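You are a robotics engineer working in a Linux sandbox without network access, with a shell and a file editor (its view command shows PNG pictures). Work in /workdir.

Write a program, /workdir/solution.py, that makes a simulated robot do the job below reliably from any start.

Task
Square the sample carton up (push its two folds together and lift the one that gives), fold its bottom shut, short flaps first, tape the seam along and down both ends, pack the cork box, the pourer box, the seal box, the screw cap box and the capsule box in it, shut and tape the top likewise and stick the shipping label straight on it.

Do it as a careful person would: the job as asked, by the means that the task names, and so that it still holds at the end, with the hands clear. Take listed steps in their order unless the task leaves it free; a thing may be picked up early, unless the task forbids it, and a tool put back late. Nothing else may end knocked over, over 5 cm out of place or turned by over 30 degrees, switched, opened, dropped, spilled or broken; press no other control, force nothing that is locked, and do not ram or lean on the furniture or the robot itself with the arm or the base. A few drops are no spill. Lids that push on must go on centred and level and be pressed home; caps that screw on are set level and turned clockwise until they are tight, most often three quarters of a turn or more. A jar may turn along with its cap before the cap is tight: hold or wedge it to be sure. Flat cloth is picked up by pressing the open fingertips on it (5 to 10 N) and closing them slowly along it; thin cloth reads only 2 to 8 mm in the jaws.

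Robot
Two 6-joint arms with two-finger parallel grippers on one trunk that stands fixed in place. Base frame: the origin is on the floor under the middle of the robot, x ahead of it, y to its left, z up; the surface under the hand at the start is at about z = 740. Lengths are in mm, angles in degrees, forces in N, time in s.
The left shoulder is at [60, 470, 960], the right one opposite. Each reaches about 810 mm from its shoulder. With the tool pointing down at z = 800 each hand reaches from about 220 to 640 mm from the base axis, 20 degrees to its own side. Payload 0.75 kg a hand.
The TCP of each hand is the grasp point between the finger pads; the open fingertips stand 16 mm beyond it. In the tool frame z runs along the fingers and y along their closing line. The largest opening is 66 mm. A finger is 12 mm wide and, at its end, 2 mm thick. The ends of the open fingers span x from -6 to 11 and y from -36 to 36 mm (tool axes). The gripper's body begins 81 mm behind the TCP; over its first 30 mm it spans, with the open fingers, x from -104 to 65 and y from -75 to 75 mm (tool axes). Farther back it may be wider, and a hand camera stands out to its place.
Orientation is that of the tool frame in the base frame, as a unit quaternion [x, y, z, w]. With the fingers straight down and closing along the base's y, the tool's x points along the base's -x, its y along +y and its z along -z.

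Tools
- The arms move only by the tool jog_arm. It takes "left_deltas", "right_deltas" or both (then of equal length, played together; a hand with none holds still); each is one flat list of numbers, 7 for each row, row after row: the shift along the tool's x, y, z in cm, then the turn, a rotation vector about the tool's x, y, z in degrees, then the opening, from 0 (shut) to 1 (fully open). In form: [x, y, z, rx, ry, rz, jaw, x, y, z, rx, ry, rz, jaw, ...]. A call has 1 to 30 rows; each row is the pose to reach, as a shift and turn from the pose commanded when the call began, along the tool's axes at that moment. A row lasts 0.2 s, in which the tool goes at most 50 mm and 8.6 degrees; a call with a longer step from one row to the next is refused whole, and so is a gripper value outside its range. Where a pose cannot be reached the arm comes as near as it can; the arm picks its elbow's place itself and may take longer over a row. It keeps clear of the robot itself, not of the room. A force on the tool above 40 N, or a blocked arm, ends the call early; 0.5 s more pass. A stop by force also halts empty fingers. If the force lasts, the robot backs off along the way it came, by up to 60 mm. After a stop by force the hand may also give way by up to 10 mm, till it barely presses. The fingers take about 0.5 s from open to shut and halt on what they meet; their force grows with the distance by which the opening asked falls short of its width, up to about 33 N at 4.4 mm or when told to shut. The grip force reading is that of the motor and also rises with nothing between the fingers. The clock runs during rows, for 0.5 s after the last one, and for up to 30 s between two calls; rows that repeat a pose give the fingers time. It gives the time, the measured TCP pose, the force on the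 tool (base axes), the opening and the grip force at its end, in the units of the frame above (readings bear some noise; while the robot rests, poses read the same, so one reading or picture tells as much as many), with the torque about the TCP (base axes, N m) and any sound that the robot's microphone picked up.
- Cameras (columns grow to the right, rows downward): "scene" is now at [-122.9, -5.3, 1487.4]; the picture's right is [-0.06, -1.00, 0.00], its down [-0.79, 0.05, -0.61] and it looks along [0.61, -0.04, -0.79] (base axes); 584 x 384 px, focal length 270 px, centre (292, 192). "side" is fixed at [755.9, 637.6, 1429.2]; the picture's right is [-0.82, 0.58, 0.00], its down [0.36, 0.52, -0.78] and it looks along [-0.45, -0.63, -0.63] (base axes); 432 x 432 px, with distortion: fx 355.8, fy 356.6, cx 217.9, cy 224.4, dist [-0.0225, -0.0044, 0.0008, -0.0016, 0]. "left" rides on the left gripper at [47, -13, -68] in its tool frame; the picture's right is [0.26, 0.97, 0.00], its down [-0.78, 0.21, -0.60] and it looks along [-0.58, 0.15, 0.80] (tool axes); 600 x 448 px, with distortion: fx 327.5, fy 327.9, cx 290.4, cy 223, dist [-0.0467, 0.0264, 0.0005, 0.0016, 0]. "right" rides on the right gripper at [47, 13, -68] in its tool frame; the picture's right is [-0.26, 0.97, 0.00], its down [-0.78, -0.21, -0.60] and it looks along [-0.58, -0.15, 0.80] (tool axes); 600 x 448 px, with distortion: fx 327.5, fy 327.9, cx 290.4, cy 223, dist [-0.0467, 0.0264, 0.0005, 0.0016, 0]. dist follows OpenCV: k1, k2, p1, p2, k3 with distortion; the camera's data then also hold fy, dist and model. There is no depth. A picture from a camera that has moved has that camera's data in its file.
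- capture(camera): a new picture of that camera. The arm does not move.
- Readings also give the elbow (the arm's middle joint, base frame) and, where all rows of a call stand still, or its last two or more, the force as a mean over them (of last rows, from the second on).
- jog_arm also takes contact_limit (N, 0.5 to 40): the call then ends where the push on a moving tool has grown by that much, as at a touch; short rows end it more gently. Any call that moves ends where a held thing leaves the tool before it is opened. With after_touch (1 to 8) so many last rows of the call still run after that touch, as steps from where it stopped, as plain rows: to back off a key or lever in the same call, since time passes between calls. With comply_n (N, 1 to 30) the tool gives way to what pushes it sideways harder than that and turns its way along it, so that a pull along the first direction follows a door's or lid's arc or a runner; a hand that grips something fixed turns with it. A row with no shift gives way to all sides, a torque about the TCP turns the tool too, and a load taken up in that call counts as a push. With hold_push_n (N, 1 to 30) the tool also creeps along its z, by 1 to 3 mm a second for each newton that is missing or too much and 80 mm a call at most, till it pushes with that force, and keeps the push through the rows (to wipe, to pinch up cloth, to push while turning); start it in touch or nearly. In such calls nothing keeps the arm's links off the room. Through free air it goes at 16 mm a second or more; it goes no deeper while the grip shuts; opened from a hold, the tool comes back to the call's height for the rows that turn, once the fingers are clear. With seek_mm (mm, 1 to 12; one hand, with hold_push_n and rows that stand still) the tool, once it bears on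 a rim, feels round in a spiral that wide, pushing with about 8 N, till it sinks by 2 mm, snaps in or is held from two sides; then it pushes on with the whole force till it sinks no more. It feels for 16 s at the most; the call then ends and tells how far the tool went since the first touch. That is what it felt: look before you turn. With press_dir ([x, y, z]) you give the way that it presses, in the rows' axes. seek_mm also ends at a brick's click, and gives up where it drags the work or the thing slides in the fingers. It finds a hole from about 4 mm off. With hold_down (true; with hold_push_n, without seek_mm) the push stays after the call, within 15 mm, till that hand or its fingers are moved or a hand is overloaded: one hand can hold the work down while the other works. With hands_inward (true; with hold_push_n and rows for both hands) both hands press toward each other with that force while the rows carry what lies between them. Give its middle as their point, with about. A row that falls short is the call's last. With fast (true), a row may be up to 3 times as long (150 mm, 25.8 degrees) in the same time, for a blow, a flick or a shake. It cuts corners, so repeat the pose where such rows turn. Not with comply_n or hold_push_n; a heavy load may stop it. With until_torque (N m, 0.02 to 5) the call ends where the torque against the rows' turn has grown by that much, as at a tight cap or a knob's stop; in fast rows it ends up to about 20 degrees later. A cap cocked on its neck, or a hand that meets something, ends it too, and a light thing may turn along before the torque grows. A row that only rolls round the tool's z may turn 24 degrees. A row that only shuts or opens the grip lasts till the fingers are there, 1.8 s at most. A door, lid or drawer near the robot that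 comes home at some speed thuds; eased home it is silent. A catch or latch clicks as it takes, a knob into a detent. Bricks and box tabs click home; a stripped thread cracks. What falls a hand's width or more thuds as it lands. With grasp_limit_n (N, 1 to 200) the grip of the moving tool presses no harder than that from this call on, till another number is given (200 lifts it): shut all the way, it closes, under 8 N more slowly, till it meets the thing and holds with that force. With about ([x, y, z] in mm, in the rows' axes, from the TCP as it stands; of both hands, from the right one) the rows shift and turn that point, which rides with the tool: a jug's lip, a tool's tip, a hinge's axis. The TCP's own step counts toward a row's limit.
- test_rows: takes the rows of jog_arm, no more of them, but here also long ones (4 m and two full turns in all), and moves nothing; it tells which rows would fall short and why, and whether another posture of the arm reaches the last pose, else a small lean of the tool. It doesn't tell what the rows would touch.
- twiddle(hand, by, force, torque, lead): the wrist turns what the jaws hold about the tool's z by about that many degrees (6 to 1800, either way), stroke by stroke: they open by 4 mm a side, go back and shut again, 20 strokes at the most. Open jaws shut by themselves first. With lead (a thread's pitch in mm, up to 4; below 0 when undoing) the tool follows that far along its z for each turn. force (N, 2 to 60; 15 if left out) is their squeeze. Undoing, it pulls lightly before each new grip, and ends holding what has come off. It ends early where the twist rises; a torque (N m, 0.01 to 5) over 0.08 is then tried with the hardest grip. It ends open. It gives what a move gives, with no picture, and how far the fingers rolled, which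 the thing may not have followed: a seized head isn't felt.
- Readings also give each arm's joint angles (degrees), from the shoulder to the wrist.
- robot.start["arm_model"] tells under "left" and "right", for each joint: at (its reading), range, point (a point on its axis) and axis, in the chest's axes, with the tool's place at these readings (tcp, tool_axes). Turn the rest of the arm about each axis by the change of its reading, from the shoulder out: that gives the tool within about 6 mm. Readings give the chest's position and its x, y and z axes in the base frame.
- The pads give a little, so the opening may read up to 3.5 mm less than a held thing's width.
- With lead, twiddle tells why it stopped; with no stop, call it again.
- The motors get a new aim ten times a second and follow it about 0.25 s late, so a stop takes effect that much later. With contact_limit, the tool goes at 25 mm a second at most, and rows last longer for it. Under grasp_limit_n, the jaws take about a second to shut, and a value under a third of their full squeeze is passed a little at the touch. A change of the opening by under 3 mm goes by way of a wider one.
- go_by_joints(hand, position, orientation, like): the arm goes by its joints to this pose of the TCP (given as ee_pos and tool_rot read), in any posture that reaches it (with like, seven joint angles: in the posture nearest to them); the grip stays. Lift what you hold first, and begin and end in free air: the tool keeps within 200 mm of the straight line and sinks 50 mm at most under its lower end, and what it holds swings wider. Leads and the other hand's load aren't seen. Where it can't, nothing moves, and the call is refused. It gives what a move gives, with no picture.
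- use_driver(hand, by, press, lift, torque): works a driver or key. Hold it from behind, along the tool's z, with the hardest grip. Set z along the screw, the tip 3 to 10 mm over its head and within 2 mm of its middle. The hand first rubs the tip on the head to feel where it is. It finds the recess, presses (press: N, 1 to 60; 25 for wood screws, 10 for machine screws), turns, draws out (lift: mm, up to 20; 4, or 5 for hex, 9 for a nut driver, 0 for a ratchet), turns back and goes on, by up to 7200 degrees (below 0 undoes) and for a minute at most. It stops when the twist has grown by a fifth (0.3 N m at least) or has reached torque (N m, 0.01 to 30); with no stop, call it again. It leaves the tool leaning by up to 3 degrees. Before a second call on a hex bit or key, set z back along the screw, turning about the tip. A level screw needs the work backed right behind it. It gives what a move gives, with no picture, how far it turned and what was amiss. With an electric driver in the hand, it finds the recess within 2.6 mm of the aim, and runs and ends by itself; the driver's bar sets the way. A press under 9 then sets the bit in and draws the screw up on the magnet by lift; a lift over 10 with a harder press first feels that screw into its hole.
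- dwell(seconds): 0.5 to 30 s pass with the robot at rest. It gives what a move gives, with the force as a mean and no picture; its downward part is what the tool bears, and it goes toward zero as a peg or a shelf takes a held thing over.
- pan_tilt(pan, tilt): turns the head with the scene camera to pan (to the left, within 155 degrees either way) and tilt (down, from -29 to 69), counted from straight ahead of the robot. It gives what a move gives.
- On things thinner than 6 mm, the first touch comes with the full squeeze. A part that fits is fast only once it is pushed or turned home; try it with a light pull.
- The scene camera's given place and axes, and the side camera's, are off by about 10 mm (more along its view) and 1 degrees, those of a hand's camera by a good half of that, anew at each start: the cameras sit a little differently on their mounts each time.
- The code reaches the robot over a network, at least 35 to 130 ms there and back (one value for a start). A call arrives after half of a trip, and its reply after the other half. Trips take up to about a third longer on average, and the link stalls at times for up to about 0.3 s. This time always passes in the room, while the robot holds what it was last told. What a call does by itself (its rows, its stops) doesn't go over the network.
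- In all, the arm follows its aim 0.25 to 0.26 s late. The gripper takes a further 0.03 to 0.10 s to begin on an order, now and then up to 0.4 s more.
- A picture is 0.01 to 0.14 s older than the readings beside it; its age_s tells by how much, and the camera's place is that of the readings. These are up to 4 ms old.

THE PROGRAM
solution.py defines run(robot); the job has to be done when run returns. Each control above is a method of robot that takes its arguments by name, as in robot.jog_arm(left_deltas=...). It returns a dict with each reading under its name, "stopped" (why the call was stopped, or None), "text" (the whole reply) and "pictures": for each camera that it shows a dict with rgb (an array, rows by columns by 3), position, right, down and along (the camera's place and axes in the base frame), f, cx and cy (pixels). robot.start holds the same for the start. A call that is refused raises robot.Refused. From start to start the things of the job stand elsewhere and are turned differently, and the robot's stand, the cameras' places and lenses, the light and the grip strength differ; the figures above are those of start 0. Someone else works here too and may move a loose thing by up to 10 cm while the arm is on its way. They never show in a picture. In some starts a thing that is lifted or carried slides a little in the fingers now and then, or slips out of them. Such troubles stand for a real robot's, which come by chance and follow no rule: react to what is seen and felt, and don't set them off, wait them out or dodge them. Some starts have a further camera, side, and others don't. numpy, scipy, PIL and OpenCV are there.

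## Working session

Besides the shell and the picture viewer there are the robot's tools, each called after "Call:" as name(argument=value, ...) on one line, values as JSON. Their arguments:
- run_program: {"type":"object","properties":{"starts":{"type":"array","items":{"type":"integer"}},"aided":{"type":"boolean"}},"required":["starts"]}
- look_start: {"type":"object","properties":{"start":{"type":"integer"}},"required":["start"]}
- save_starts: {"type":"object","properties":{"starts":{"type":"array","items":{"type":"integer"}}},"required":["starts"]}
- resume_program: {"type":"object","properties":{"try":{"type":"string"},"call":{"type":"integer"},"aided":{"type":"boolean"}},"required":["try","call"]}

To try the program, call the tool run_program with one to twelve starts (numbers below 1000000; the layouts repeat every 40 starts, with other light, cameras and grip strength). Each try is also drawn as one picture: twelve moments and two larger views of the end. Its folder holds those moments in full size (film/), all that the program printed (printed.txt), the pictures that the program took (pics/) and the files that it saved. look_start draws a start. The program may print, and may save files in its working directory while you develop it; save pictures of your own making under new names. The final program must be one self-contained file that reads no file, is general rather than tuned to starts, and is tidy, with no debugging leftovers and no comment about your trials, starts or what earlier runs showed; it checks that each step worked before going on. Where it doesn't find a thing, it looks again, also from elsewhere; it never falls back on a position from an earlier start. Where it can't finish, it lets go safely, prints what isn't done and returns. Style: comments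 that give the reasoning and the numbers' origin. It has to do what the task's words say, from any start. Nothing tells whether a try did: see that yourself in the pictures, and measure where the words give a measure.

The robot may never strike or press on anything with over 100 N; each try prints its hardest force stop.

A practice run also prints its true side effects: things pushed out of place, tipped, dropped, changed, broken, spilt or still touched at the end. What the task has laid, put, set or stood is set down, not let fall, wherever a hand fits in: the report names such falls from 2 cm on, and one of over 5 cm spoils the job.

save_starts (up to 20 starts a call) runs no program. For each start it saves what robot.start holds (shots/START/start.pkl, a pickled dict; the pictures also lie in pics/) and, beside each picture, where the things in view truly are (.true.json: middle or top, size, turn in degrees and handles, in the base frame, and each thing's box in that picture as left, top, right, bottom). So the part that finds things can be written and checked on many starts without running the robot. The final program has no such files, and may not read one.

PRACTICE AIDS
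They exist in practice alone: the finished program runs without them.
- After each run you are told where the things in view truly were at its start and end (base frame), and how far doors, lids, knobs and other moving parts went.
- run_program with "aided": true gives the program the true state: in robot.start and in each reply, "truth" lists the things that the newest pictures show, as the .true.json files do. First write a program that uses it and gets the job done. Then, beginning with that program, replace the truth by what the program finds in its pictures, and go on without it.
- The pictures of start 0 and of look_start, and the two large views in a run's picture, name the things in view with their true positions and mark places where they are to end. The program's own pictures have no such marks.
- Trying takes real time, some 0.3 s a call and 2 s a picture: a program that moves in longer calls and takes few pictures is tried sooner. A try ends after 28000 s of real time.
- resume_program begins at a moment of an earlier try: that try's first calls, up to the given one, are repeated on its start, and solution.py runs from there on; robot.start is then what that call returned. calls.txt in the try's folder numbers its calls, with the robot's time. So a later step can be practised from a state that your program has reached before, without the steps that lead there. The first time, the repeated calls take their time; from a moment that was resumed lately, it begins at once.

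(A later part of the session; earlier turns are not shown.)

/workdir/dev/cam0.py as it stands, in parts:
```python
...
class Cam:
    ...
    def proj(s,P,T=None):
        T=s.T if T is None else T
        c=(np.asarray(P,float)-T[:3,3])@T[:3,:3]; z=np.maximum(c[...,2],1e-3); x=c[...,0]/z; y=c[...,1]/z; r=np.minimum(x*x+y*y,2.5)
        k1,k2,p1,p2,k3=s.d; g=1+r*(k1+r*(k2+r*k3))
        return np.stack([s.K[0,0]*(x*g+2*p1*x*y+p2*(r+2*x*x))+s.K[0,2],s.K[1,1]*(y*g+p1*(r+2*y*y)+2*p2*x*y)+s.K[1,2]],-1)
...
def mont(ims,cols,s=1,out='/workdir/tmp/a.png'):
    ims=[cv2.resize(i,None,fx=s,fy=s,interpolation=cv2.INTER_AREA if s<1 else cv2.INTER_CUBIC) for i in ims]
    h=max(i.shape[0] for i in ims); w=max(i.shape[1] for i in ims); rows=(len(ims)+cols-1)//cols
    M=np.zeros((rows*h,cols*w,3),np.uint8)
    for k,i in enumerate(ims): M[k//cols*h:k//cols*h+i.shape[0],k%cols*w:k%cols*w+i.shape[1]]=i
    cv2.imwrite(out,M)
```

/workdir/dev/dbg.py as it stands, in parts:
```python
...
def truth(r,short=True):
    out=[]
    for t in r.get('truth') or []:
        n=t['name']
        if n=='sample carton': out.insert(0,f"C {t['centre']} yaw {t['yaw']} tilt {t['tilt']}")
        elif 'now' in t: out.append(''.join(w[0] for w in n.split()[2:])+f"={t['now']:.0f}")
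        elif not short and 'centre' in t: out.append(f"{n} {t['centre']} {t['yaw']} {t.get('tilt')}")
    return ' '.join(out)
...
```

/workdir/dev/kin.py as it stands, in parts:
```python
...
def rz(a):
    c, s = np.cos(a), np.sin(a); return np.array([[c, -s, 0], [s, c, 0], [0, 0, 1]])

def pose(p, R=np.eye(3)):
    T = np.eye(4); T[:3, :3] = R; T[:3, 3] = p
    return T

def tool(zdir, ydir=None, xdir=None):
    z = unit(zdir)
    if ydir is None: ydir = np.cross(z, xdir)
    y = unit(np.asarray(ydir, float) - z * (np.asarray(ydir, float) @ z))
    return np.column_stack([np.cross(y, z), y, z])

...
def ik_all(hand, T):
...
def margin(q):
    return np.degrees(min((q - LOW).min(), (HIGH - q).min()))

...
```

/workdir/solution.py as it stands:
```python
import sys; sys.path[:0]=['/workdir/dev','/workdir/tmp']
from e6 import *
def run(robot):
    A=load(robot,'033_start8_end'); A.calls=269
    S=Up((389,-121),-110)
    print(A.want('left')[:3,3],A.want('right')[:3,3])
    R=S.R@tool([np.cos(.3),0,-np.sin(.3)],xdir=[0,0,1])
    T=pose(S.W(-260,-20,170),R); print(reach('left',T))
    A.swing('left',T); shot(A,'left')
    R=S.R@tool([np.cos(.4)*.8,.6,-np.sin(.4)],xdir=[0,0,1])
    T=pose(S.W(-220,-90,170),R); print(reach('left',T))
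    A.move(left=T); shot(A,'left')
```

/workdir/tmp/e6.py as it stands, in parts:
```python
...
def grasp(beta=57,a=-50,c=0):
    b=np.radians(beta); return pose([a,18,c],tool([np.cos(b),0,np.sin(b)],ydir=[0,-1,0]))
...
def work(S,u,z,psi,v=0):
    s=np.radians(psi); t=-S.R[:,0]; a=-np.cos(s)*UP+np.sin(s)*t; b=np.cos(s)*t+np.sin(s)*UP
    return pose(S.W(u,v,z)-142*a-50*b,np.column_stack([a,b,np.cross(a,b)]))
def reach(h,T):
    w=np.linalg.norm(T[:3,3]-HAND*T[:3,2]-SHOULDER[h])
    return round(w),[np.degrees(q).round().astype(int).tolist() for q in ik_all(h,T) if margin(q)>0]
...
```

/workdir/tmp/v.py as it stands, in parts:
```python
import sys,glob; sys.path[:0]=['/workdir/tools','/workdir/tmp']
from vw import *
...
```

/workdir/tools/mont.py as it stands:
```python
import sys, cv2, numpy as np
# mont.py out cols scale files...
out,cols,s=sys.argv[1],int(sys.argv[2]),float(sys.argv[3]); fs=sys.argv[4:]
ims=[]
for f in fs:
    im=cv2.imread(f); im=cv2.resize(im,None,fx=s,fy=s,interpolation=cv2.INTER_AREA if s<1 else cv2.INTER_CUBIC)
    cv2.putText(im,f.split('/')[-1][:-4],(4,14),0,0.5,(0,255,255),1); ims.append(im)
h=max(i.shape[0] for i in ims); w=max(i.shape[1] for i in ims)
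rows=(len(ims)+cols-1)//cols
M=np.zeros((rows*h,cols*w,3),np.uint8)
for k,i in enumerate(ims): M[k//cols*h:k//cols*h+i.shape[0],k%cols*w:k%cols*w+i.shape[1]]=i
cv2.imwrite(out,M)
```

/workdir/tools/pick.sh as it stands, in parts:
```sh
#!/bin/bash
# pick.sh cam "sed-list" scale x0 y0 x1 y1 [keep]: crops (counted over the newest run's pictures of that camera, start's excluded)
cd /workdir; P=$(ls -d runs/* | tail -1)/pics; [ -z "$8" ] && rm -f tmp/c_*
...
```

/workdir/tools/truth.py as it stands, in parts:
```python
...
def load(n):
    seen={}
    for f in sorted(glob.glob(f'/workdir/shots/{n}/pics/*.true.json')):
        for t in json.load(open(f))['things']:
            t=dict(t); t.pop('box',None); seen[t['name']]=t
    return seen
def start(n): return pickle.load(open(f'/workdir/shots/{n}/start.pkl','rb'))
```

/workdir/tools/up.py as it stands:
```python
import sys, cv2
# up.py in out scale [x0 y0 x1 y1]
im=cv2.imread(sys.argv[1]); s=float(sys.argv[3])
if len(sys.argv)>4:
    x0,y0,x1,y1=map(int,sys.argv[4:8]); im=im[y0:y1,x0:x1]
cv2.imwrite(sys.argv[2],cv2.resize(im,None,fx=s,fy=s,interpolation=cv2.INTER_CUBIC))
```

View /workdir/tmp/a.png

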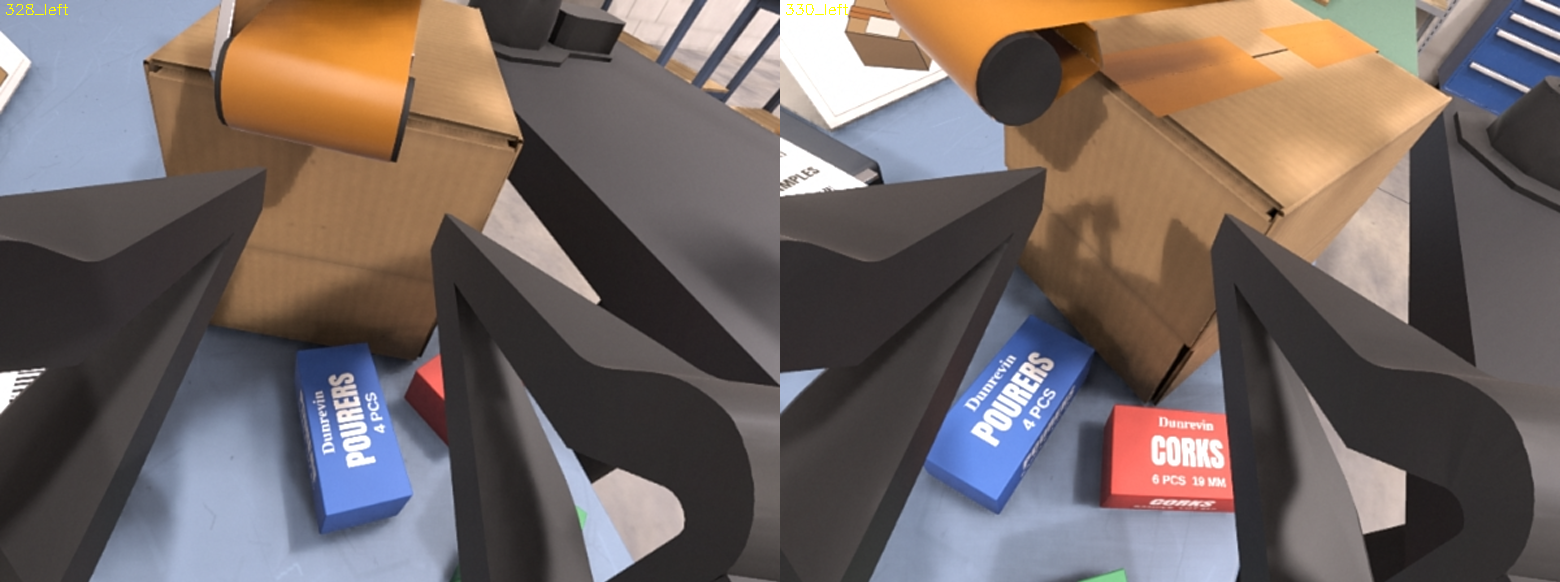

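```bash
cd /workdir && ls runs/034_start8/pics | tail -5; python3 tools/up.py runs/034_start8/pics/330_left.png tmp/c1.png 4 180 0 480 180; python3 tools/up.py start0/pics/000_side.png tmp/c2.png 2; python3 tools/mont.py tmp/a.png 1 1 tmp/c1.png; grep -n "heard\|snap\|rip" runs/029_start8/printed.txt runs/030_start8/printed.txt runs/031_start8/printed.txt runs/032_start8/printed.txt runs/033_start8/printed.txt | cut -c1-220 | head -60
```

```text
325_scene.png
328_left.json
328_left.png
330_left.json
330_left.png
runs/029_start8/printed.txt:9:call 196 None ['heard: rip']
runs/032_start8/printed.txt:4:call 214 None ['heard: rip']
runs/032_start8/printed.txt:8:call 226 None ['heard: rip']
runs/032_start8/printed.txt:10:call 230 None ['heard: rip']
runs/033_start8/printed.txt:3:call 242 None ['heard: snap, rip, rip']
runs/033_start8/printed.txt:5:call 245 None ['heard: rip, rip']
runs/033_start8/printed.txt:9:call 254 None ['heard: snap']
```

View /workdir/tmp/a.png

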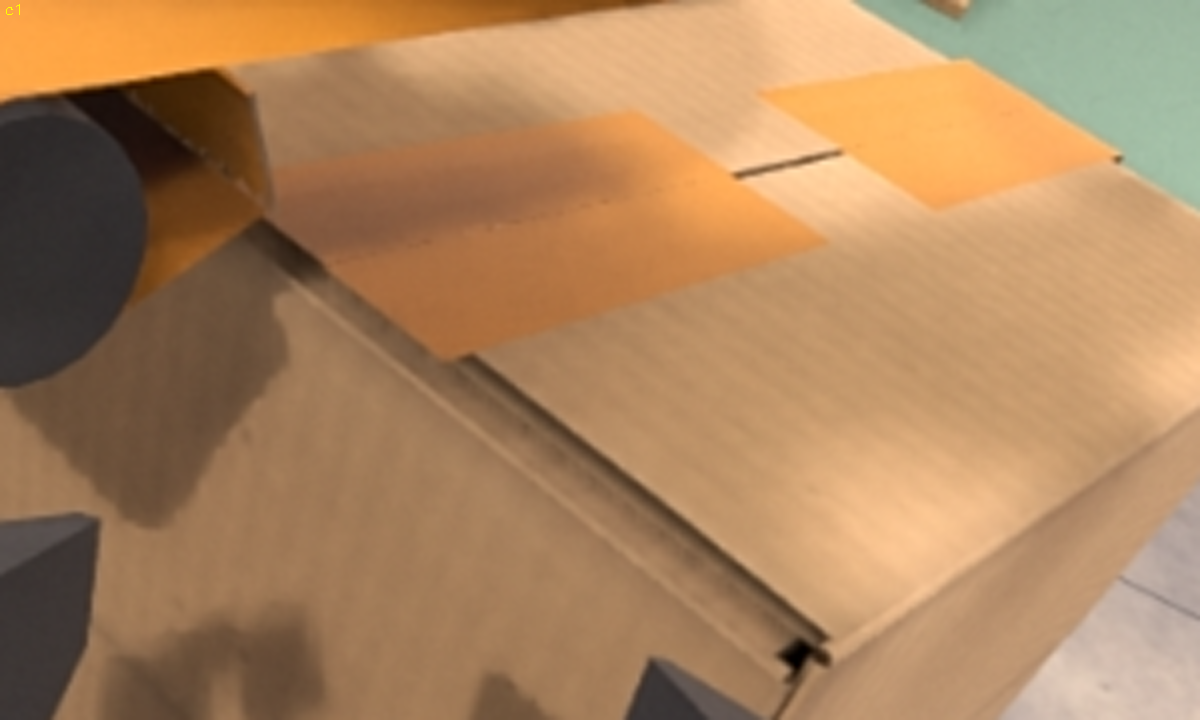

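```bash
cd /workdir
cat runs/029_start8/printed.txt | cut -c1-250; cat runs/030_start8/printed.txt | cut -c1-250; ls runs/030_start8; cat runs/030_start8/solution.py 2>/dev/null
cat > tmp/t.py <<'E'
from e6 import *
S=Up((389,-121),-110); g=grasp(51)
for psi in (5,25,45,60,75,90): print(psi,reach('right',work(S,150,130,psi)@g))
E
cd tmp && python3 t.py
```

```text
174 up gun off(a,b,c) [ 4.  3. -0.] tilt 94 op 21.7 F [ 1. -2.  1.] [ 3. -2.  5.] 1.4d C [307.0, -91.0, 876.0] yaw -110.0 tilt 90 []
180 pre gun off(a,b,c) [6. 3. 0.] tilt 92 op 21.7 F [-0.  0. -1.] [-0.  0. -2.] 0.4d C [307.0, -91.0, 876.0] yaw -110.0 tilt 90 []
CHECKPOINT 029_start8 pre call 180 t 212.1
183 (135, 130) gun off(a,b,c) [ 6.  3. -0.] tilt 92 op 21.7 F [ 2. -0.  0.] [-0. -2.  0.] 0.7d C [307.0, -91.0, 876.0] yaw -110.0 tilt 90 []
186 (120, 130) gun off(a,b,c) [5. 1. 1.] tilt 92 op 22.0 F [ 3. -1.  1.] [ 0. -5.  1.] 2.0d C [307.0, -91.0, 876.0] yaw -110.0 tilt 90 []
189 (120, 160) gun off(a,b,c) [4. 1. 1.] tilt 91 op 22.0 F [ 3. -1.  0.] [-1. -4. -2.] 2.2d C [307.0, -91.0, 876.0] yaw -110.0 tilt 90 []
192 (122, 185) gun off(a,b,c) [4. 1. 1.] tilt 91 op 22.0 F [ 2. -2.  2.] [-1. -3. -1.] 1.9d C [307.0, -91.0, 876.0] yaw -110.0 tilt 90 []
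195 (110, 197) gun off(a,b,c) [ 5. -1.  1.] tilt 91 op 22.6 F [ 4. -2.  0.] [-1. -5. -3.] 2.5d C [307.0, -91.0, 876.0] yaw -110.0 tilt 90 []
call 196 None ['heard: rip']
198 (90, 192) gun off(a,b,c) [ 3. -5.  0.] tilt 91 op 24.2 F [ 2. -4.  1.] [ 2. -8.  0.] 3.3d C [307.0, -91.0, 876.0] yaw -110.0 tilt 90 []
201 (50, 192) gun off(a,b,c) [ -0. -14.  -1.] tilt 84 op 27.9 F [ 4. -5.  0.] [  6. -12.   1.] 4.4d C [308.0, -90.0, 878.0] yaw -110.0 tilt 90 []
CHECKPOINT 029_start8 end call 201 t 226.6
183 (150, 130) gun off(a,b,c) [5. 2. 1.] tilt 92 op 21.7 F [-3.  0.  2.] [-1.  1.  2.] 0.4d C [307.0, -91.0, 876.0] yaw -110.0 t 
186 (130, 130) gun off(a,b,c) [ 5.  2. -0.] tilt 92 op 21.7 F [ 3. -1.  1.] [ 1. -1.  2.] 1.1d C [307.0, -91.0, 876.0] yaw -110.0 t 
189 (118, 130) gun off(a,b,c) [ 6. -0.  0.] tilt 93 op 22.0 F [ 2. -3.  2.] [ 1. -4.  2.] 2.2d C [307.0, -91.0, 876.0] yaw -110.0 t 
192 (106, 130) gun off(a,b,c) [ 5. -3.  0.] tilt 93 op 22.9 F [ 7. -3.  1.] [ 2. -5.  2.] 2.7d C [307.0, -91.0, 876.0] yaw -110.0 t 
195 (106, 150) gun off(a,b,c) [ 4. -4.  1.] tilt 92 op 23.2 F [ 3. -3.  2.] [-0. -4. -1.] 1.8d C [307.0, -91.0, 876.0] yaw -110.0 t 
198 (106, 170) gun off(a,b,c) [ 3. -4. -0.] tilt 92 op 23.2 F [ 1. -3.  3.] [-1. -4.  0.] 1.7d C [307.0, -91.0, 876.0] yaw -110.0 t 
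201 (150, 175) gun off(a,b,c) [7. 1. 0.] tilt 91 op 22.0 F [-3. -0.  2.] [-3.  1. -0.] 1.3d C [307.0, -91.0, 876.0] yaw -110.0 t 
204 (175, 180) gun off(a,b,c) [7. 2. 1.] tilt 92 op 22.0 F [-2.  0.  1.] [-2.  2. -1.] 1.3d C [307.0, -91.0, 876.0] yaw -110.0 t 
CHECKPOINT 030_start8 end call 204 t 227.7
calls.txt
film
film.png
log.pkl
pics
printed.txt
solution.py
import sys; sys.path[:0]=['/workdir/dev','/workdir/tmp']
from e6 import *
def run(robot):
    A=load(robot,'029_start8_pre'); A.calls=180
    g=pose([-6,-2,0])@grasp(51); S=Up((389,-121),-110)
    for u,z,psi in ((150,130,25),(130,130,25),(118,130,25),(106,130,25),(106,150,25),(106,170,25),(150,175,25),(175,180,25)):
        s=A.move(right=work(S,u,z,psi)@g,step=5); tp(A,(u,z),('side','scene'))
        if s: break
    save(A,'end')
5 (323, [[61, -22, 127, -54, 71, -79], [61, -22, 127, 126, -71, 101]])
25 (227, [[55, -42, 147, -58, 54, -66], [55, -42, 147, 122, -54, 114]])
45 (125, [[31, -60, 167, -61, 22, -59], [31, -60, 167, 119, -22, 121]])
60 (54, [])
75 (57, [])
90 (130, [])
```

```bash
cd /workdir && ls runs/033_start8/film; python3 tools/up.py start0/pics/000_side.png tmp/c2.png 2; python3 tools/mont.py tmp/a.png 2 1 tmp/c2.png
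```

```text
00_227s.png
01_240s.png
02_258s.png
03_262s.png
04_264s.png
05_266s.png
06_270s.png
07_271s.png
08_272s.png
09_275s.png
10_278s.png
11_278s.png
```

View /workdir/runs/034_start8/film.png

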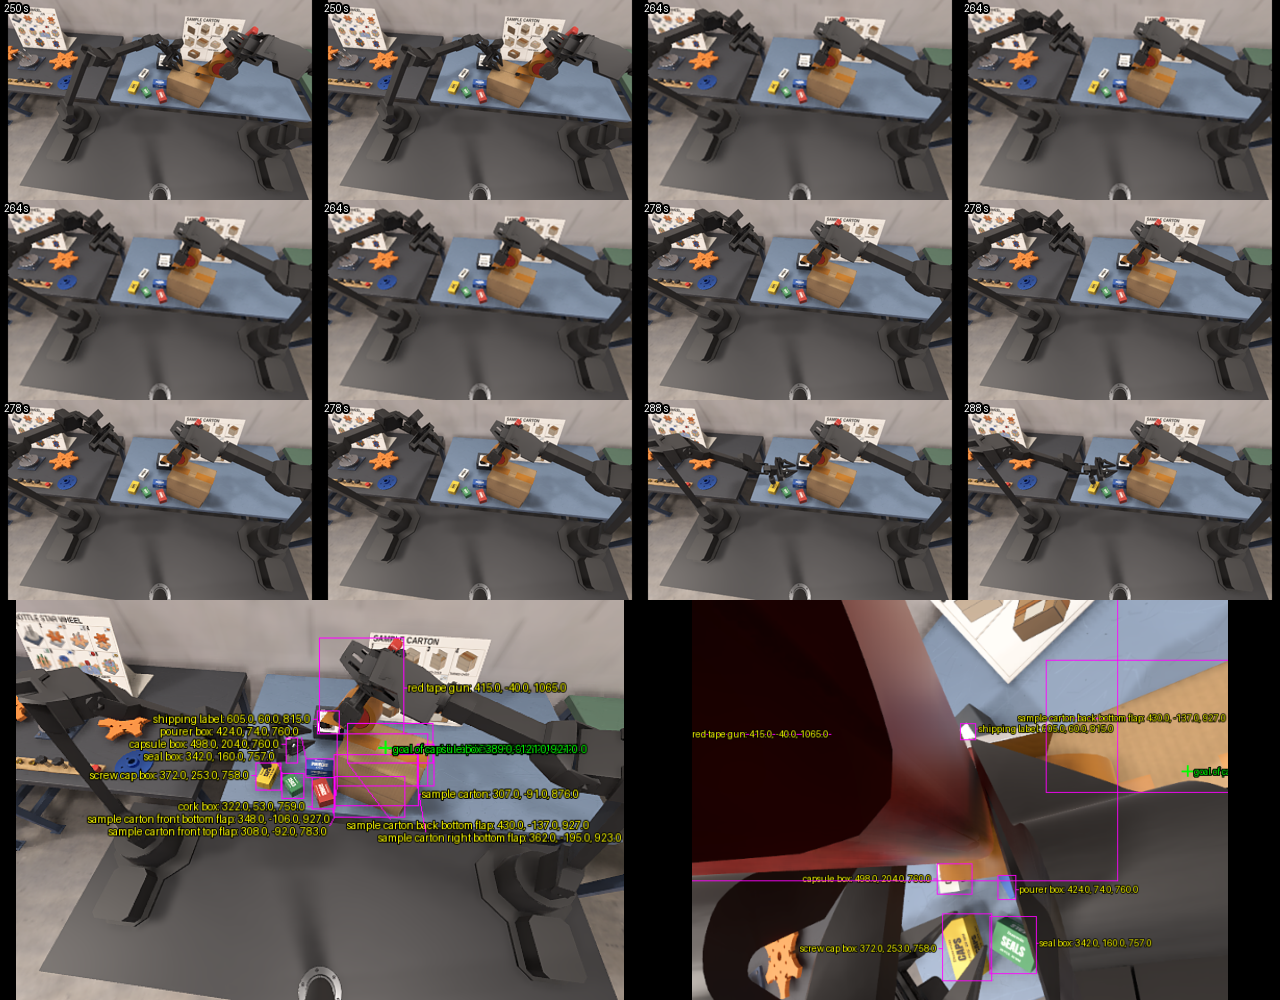

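```bash
cd /workdir/tmp && cat > e7.py <<'E'
from e6 import *
def grasp2(beta,a=-50):
    b=np.radians(beta); return pose([a,18,0],tool([np.cos(b),0,np.sin(b)],ydir=[0,1,0]))
def tape_path(top,p1,pt,p2):
    P=[(137,top-60,p1),(137,top,p1),(130,top+10,(p1+pt)/2),(110,top+12,pt),(0,top+12,pt),(-110,top+12,pt),(-131,top+9,(pt+p2)/2),(-137,top-5,p2),(-137,top-60,p2)]
    return P
def score(S,g,P):
    best=None
    for br in (0,1):
        dm=[];mg=[];qs=[]
        for u,z,psi in P:
            T=work(S,u,z,psi)@g; s=ik_all('right',T)
            if not s: return None
            w=np.linalg.norm(T[:3,3]-HAND*T[:3,2]-SHOULDER['right']); dm.append(w); mg.append(margin(s[br])); qs.append(s[br])
        qs=np.degrees(qs)
        if np.abs(np.diff(qs,axis=0)).max()>100 : continue
        r=(min(min(mg),(575-max(dm))/2,(min(dm)-200)/2,np.abs(qs[:,4]).min()-10),br,round(max(dm)),round(min(dm)),round(min(mg)),round(np.abs(qs[:,4]).min()))
        if best is None or r>best: best=r
    return best
if __name__=='__main__':
  for beta in (31,46):
   for top in (190,107):
    for p1,pt,p2 in ((30,-20,-65),(45,-20,-65),(60,-20,-70)):
        g=grasp2(beta); out=[]
        for cx in (340,370,400,430):
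            for cy in range(-300,41,40):
                for yaw in range(-90,31,10):
                    r=score(Up((cx,cy),yaw),g,tape_path(top,p1,pt,p2))
                    if r and r[0]>0: out.append((round(r[0]),cx,cy,yaw,*r[1:]))
        out.sort(reverse=True); print(beta,top,(p1,pt,p2),len(out),out[:2],'leftmost',sorted(out,key=lambda o:(-o[2],-o[0]))[:2])
E
python3 e7.py
```

```text
31 190 (30, -20, -65) 20 [(19, 400, -300, -60, 0, 534, 436, 19, 62), (19, 340, -300, -50, 0, 527, 403, 19, 62)] leftmost [(13, 340, -180, -40, 0, 549, 451, 21, 62), (12, 340, -220, -40, 0, 552, 431, 22, 61)]
31 190 (45, -20, -65) 13 [(17, 370, -300, -60, 0, 533, 418, 17, 63), (17, 340, -260, -50, 0, 541, 417, 18, 63)] leftmost [(1, 340, -180, -40, 0, 573, 451, 21, 62), (10, 370, -220, -50, 0, 556, 447, 18, 63)]
31 190 (60, -20, -70) 5 [(12, 370, -300, -60, 0, 551, 418, 14, 63), (11, 340, -300, -60, 0, 538, 403, 11, 65)] leftmost [(6, 340, -220, -50, 0, 564, 431, 13, 64), (1, 370, -220, -50, 0, 573, 447, 16, 63)]
31 107 (30, -20, -65) 43 [(29, 370, -300, -50, 0, 516, 351, 29, 44), (28, 340, -220, -40, 0, 516, 370, 28, 45)] leftmost [(2, 340, -100, -30, 0, 570, 439, 20, 47), (10, 370, -140, -40, 0, 556, 432, 16, 48)]
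31 107 (45, -20, -65) 24 [(24, 340, -260, -50, 0, 515, 354, 24, 47), (23, 370, -300, -60, 0, 515, 356, 23, 48)] leftmost [(7, 340, -140, -40, 0, 562, 415, 15, 48), (13, 340, -180, -40, 0, 549, 393, 23, 46)]
31 107 (60, -20, -70) 12 [(17, 340, -300, -60, 0, 526, 337, 17, 50), (16, 370, -300, -60, 0, 539, 356, 16, 48)] leftmost [(11, 340, -220, -50, 0, 552, 371, 14, 49), (7, 370, -220, -50, 0, 561, 388, 12, 48)]
46 190 (30, -20, -65) 57 [(33, 370, -300, -50, 0, 508, 366, 34, 43), (32, 400, -300, -60, 0, 488, 388, 33, 42)] leftmost [(6, 340, -60, -30, 0, 562, 467, 29, 42), (10, 340, -100, -30, 0, 555, 440, 36, 41)]
46 190 (45, -20, -65) 43 [(32, 400, -300, -60, 0, 512, 388, 33, 42), (32, 370, -220, -50, 0, 509, 398, 33, 42)] leftmost [(8, 370, -100, -40, 0, 559, 456, 24, 43), (5, 340, -100, -40, 0, 565, 441, 23, 44)]
46 190 (60, -20, -70) 36 [(28, 340, -260, -50, 0, 514, 370, 28, 43), (27, 370, -300, -60, 0, 506, 371, 27, 44)] leftmost [(5, 370, -100, -40, 0, 565, 456, 19, 43), (2, 340, -100, -40, 0, 571, 441, 18, 44)]
46 107 (30, -20, -65) 87 [(23, 340, -260, -60, 0, 510, 301, 23, 33), (22, 340, -300, -70, 0, 521, 286, 22, 39)] leftmost [(6, 340, -20, -30, 0, 562, 447, 13, 29), (2, 370, -20, -30, 0, 570, 459, 15, 30)]
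46 107 (45, -20, -65) 65 [(23, 340, -260, -60, 0, 510, 301, 23, 33), (22, 340, -300, -70, 0, 521, 286, 22, 39)] leftmost [(1, 340, -20, -30, 0, 572, 447, 13, 29), (5, 340, -60, -30, 0, 565, 417, 18, 27)]
46 107 (60, -20, -70) 43 [(20, 340, -300, -60, 0, 482, 288, 25, 30), (19, 370, -260, -60, 0, 518, 319, 19, 30)] leftmost [(10, 370, -100, -40, 0, 556, 405, 11, 28), (7, 340, -100, -40, 0, 561, 389, 10, 29)]
```

```bash
cd /workdir
cat tools/truth.py; cat > tmp/t.py <<'E'
import sys; sys.path[:0]=['/workdir/dev','/workdir/tools']
from cam0 import *; import truth
rows=[]
for n in range(40):
    t=truth.load(n); rows.append((t['sample carton']['centre'][1],n))
rows.sort(); ims=[]
for y,n in rows[:9]+rows[-3:]:
    c=Cam(truth.start(n)['pictures']['scene']); s=.4
    Y,X=np.meshgrid(np.arange(600,-800,-1/s),np.arange(850,100,-1/s)); p=c.proj(np.stack([X,Y,0*X+740],-1)).astype(np.float32)
    im=cv2.remap(np.ascontiguousarray(c.rgb[:,:,::-1]),p[...,0],p[...,1],cv2.INTER_LINEAR)
    for (cx,cy,yaw),col in (((370,-140,-45),(0,255,0)),((360,-50,-60),(0,0,255))):
        P=np.array([[125,90],[125,-90],[-125,-90],[-125,90]])@rz(np.radians(yaw))[:2,:2].T+[cx,cy]
        cv2.polylines(im,[np.c_[(600-P[:,1])*s,(850-P[:,0])*s].astype(np.int32)],True,col,1)
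    cv2.circle(im,(int(130*s),int(790*s)),int(560*s),(255,255,0),1)
    cv2.putText(im,str(n),(5,15),0,.5,(0,255,255),1); ims.append(im)
mont(ims,3)
E
python3 tmp/t.py
```

```text
import json,glob,pickle
def load(n):
    seen={}
    for f in sorted(glob.glob(f'/workdir/shots/{n}/pics/*.true.json')):
        for t in json.load(open(f))['things']:
            t=dict(t); t.pop('box',None); seen[t['name']]=t
    return seen
def start(n): return pickle.load(open(f'/workdir/shots/{n}/start.pkl','rb'))Traceback (most recent call last):
  File "/workdir/tmp/t.py", line 5, in <module>
    t=truth.load(n); rows.append((t['sample carton']['centre'][1],n))
                                  ~^^^^^^^^^^^^^^^^^
KeyError: 'sample carton'
```

View /workdir/tmp/a.png

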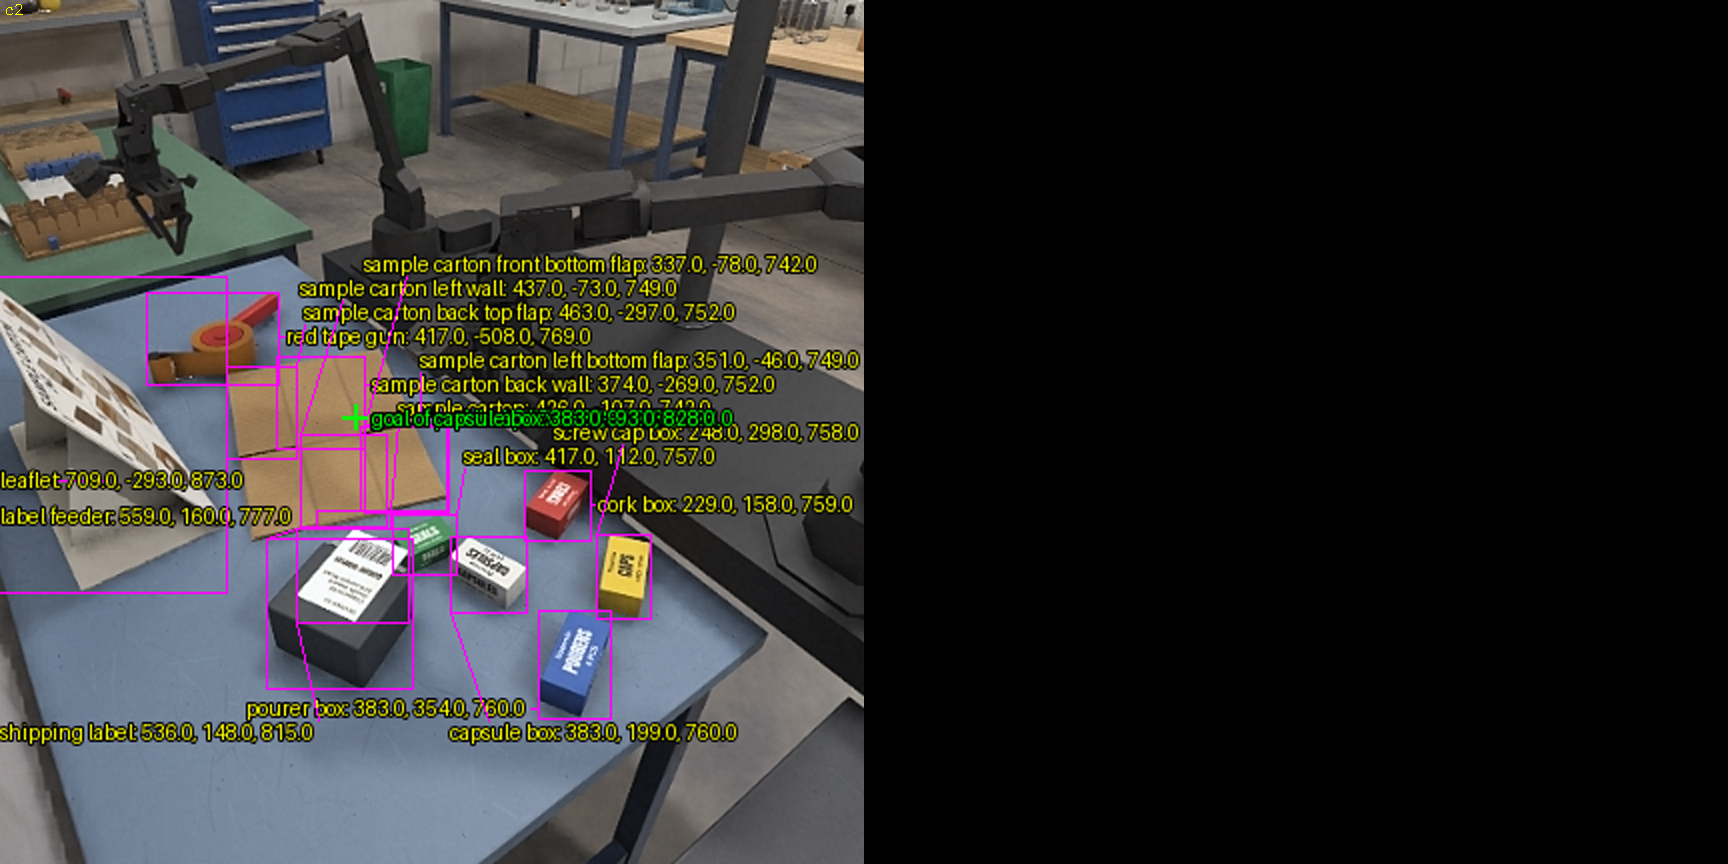

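```bash
cd /workdir && sed -i "s/rows.append((t\['sample carton'\]\['centre'\]\[1\],n))/rows.append((np.mean([v['centre'][1] for k,v in t.items() if k.endswith(' box')]),n))/" tmp/t.py && python3 tmp/t.py
```

```text
(no output)
```

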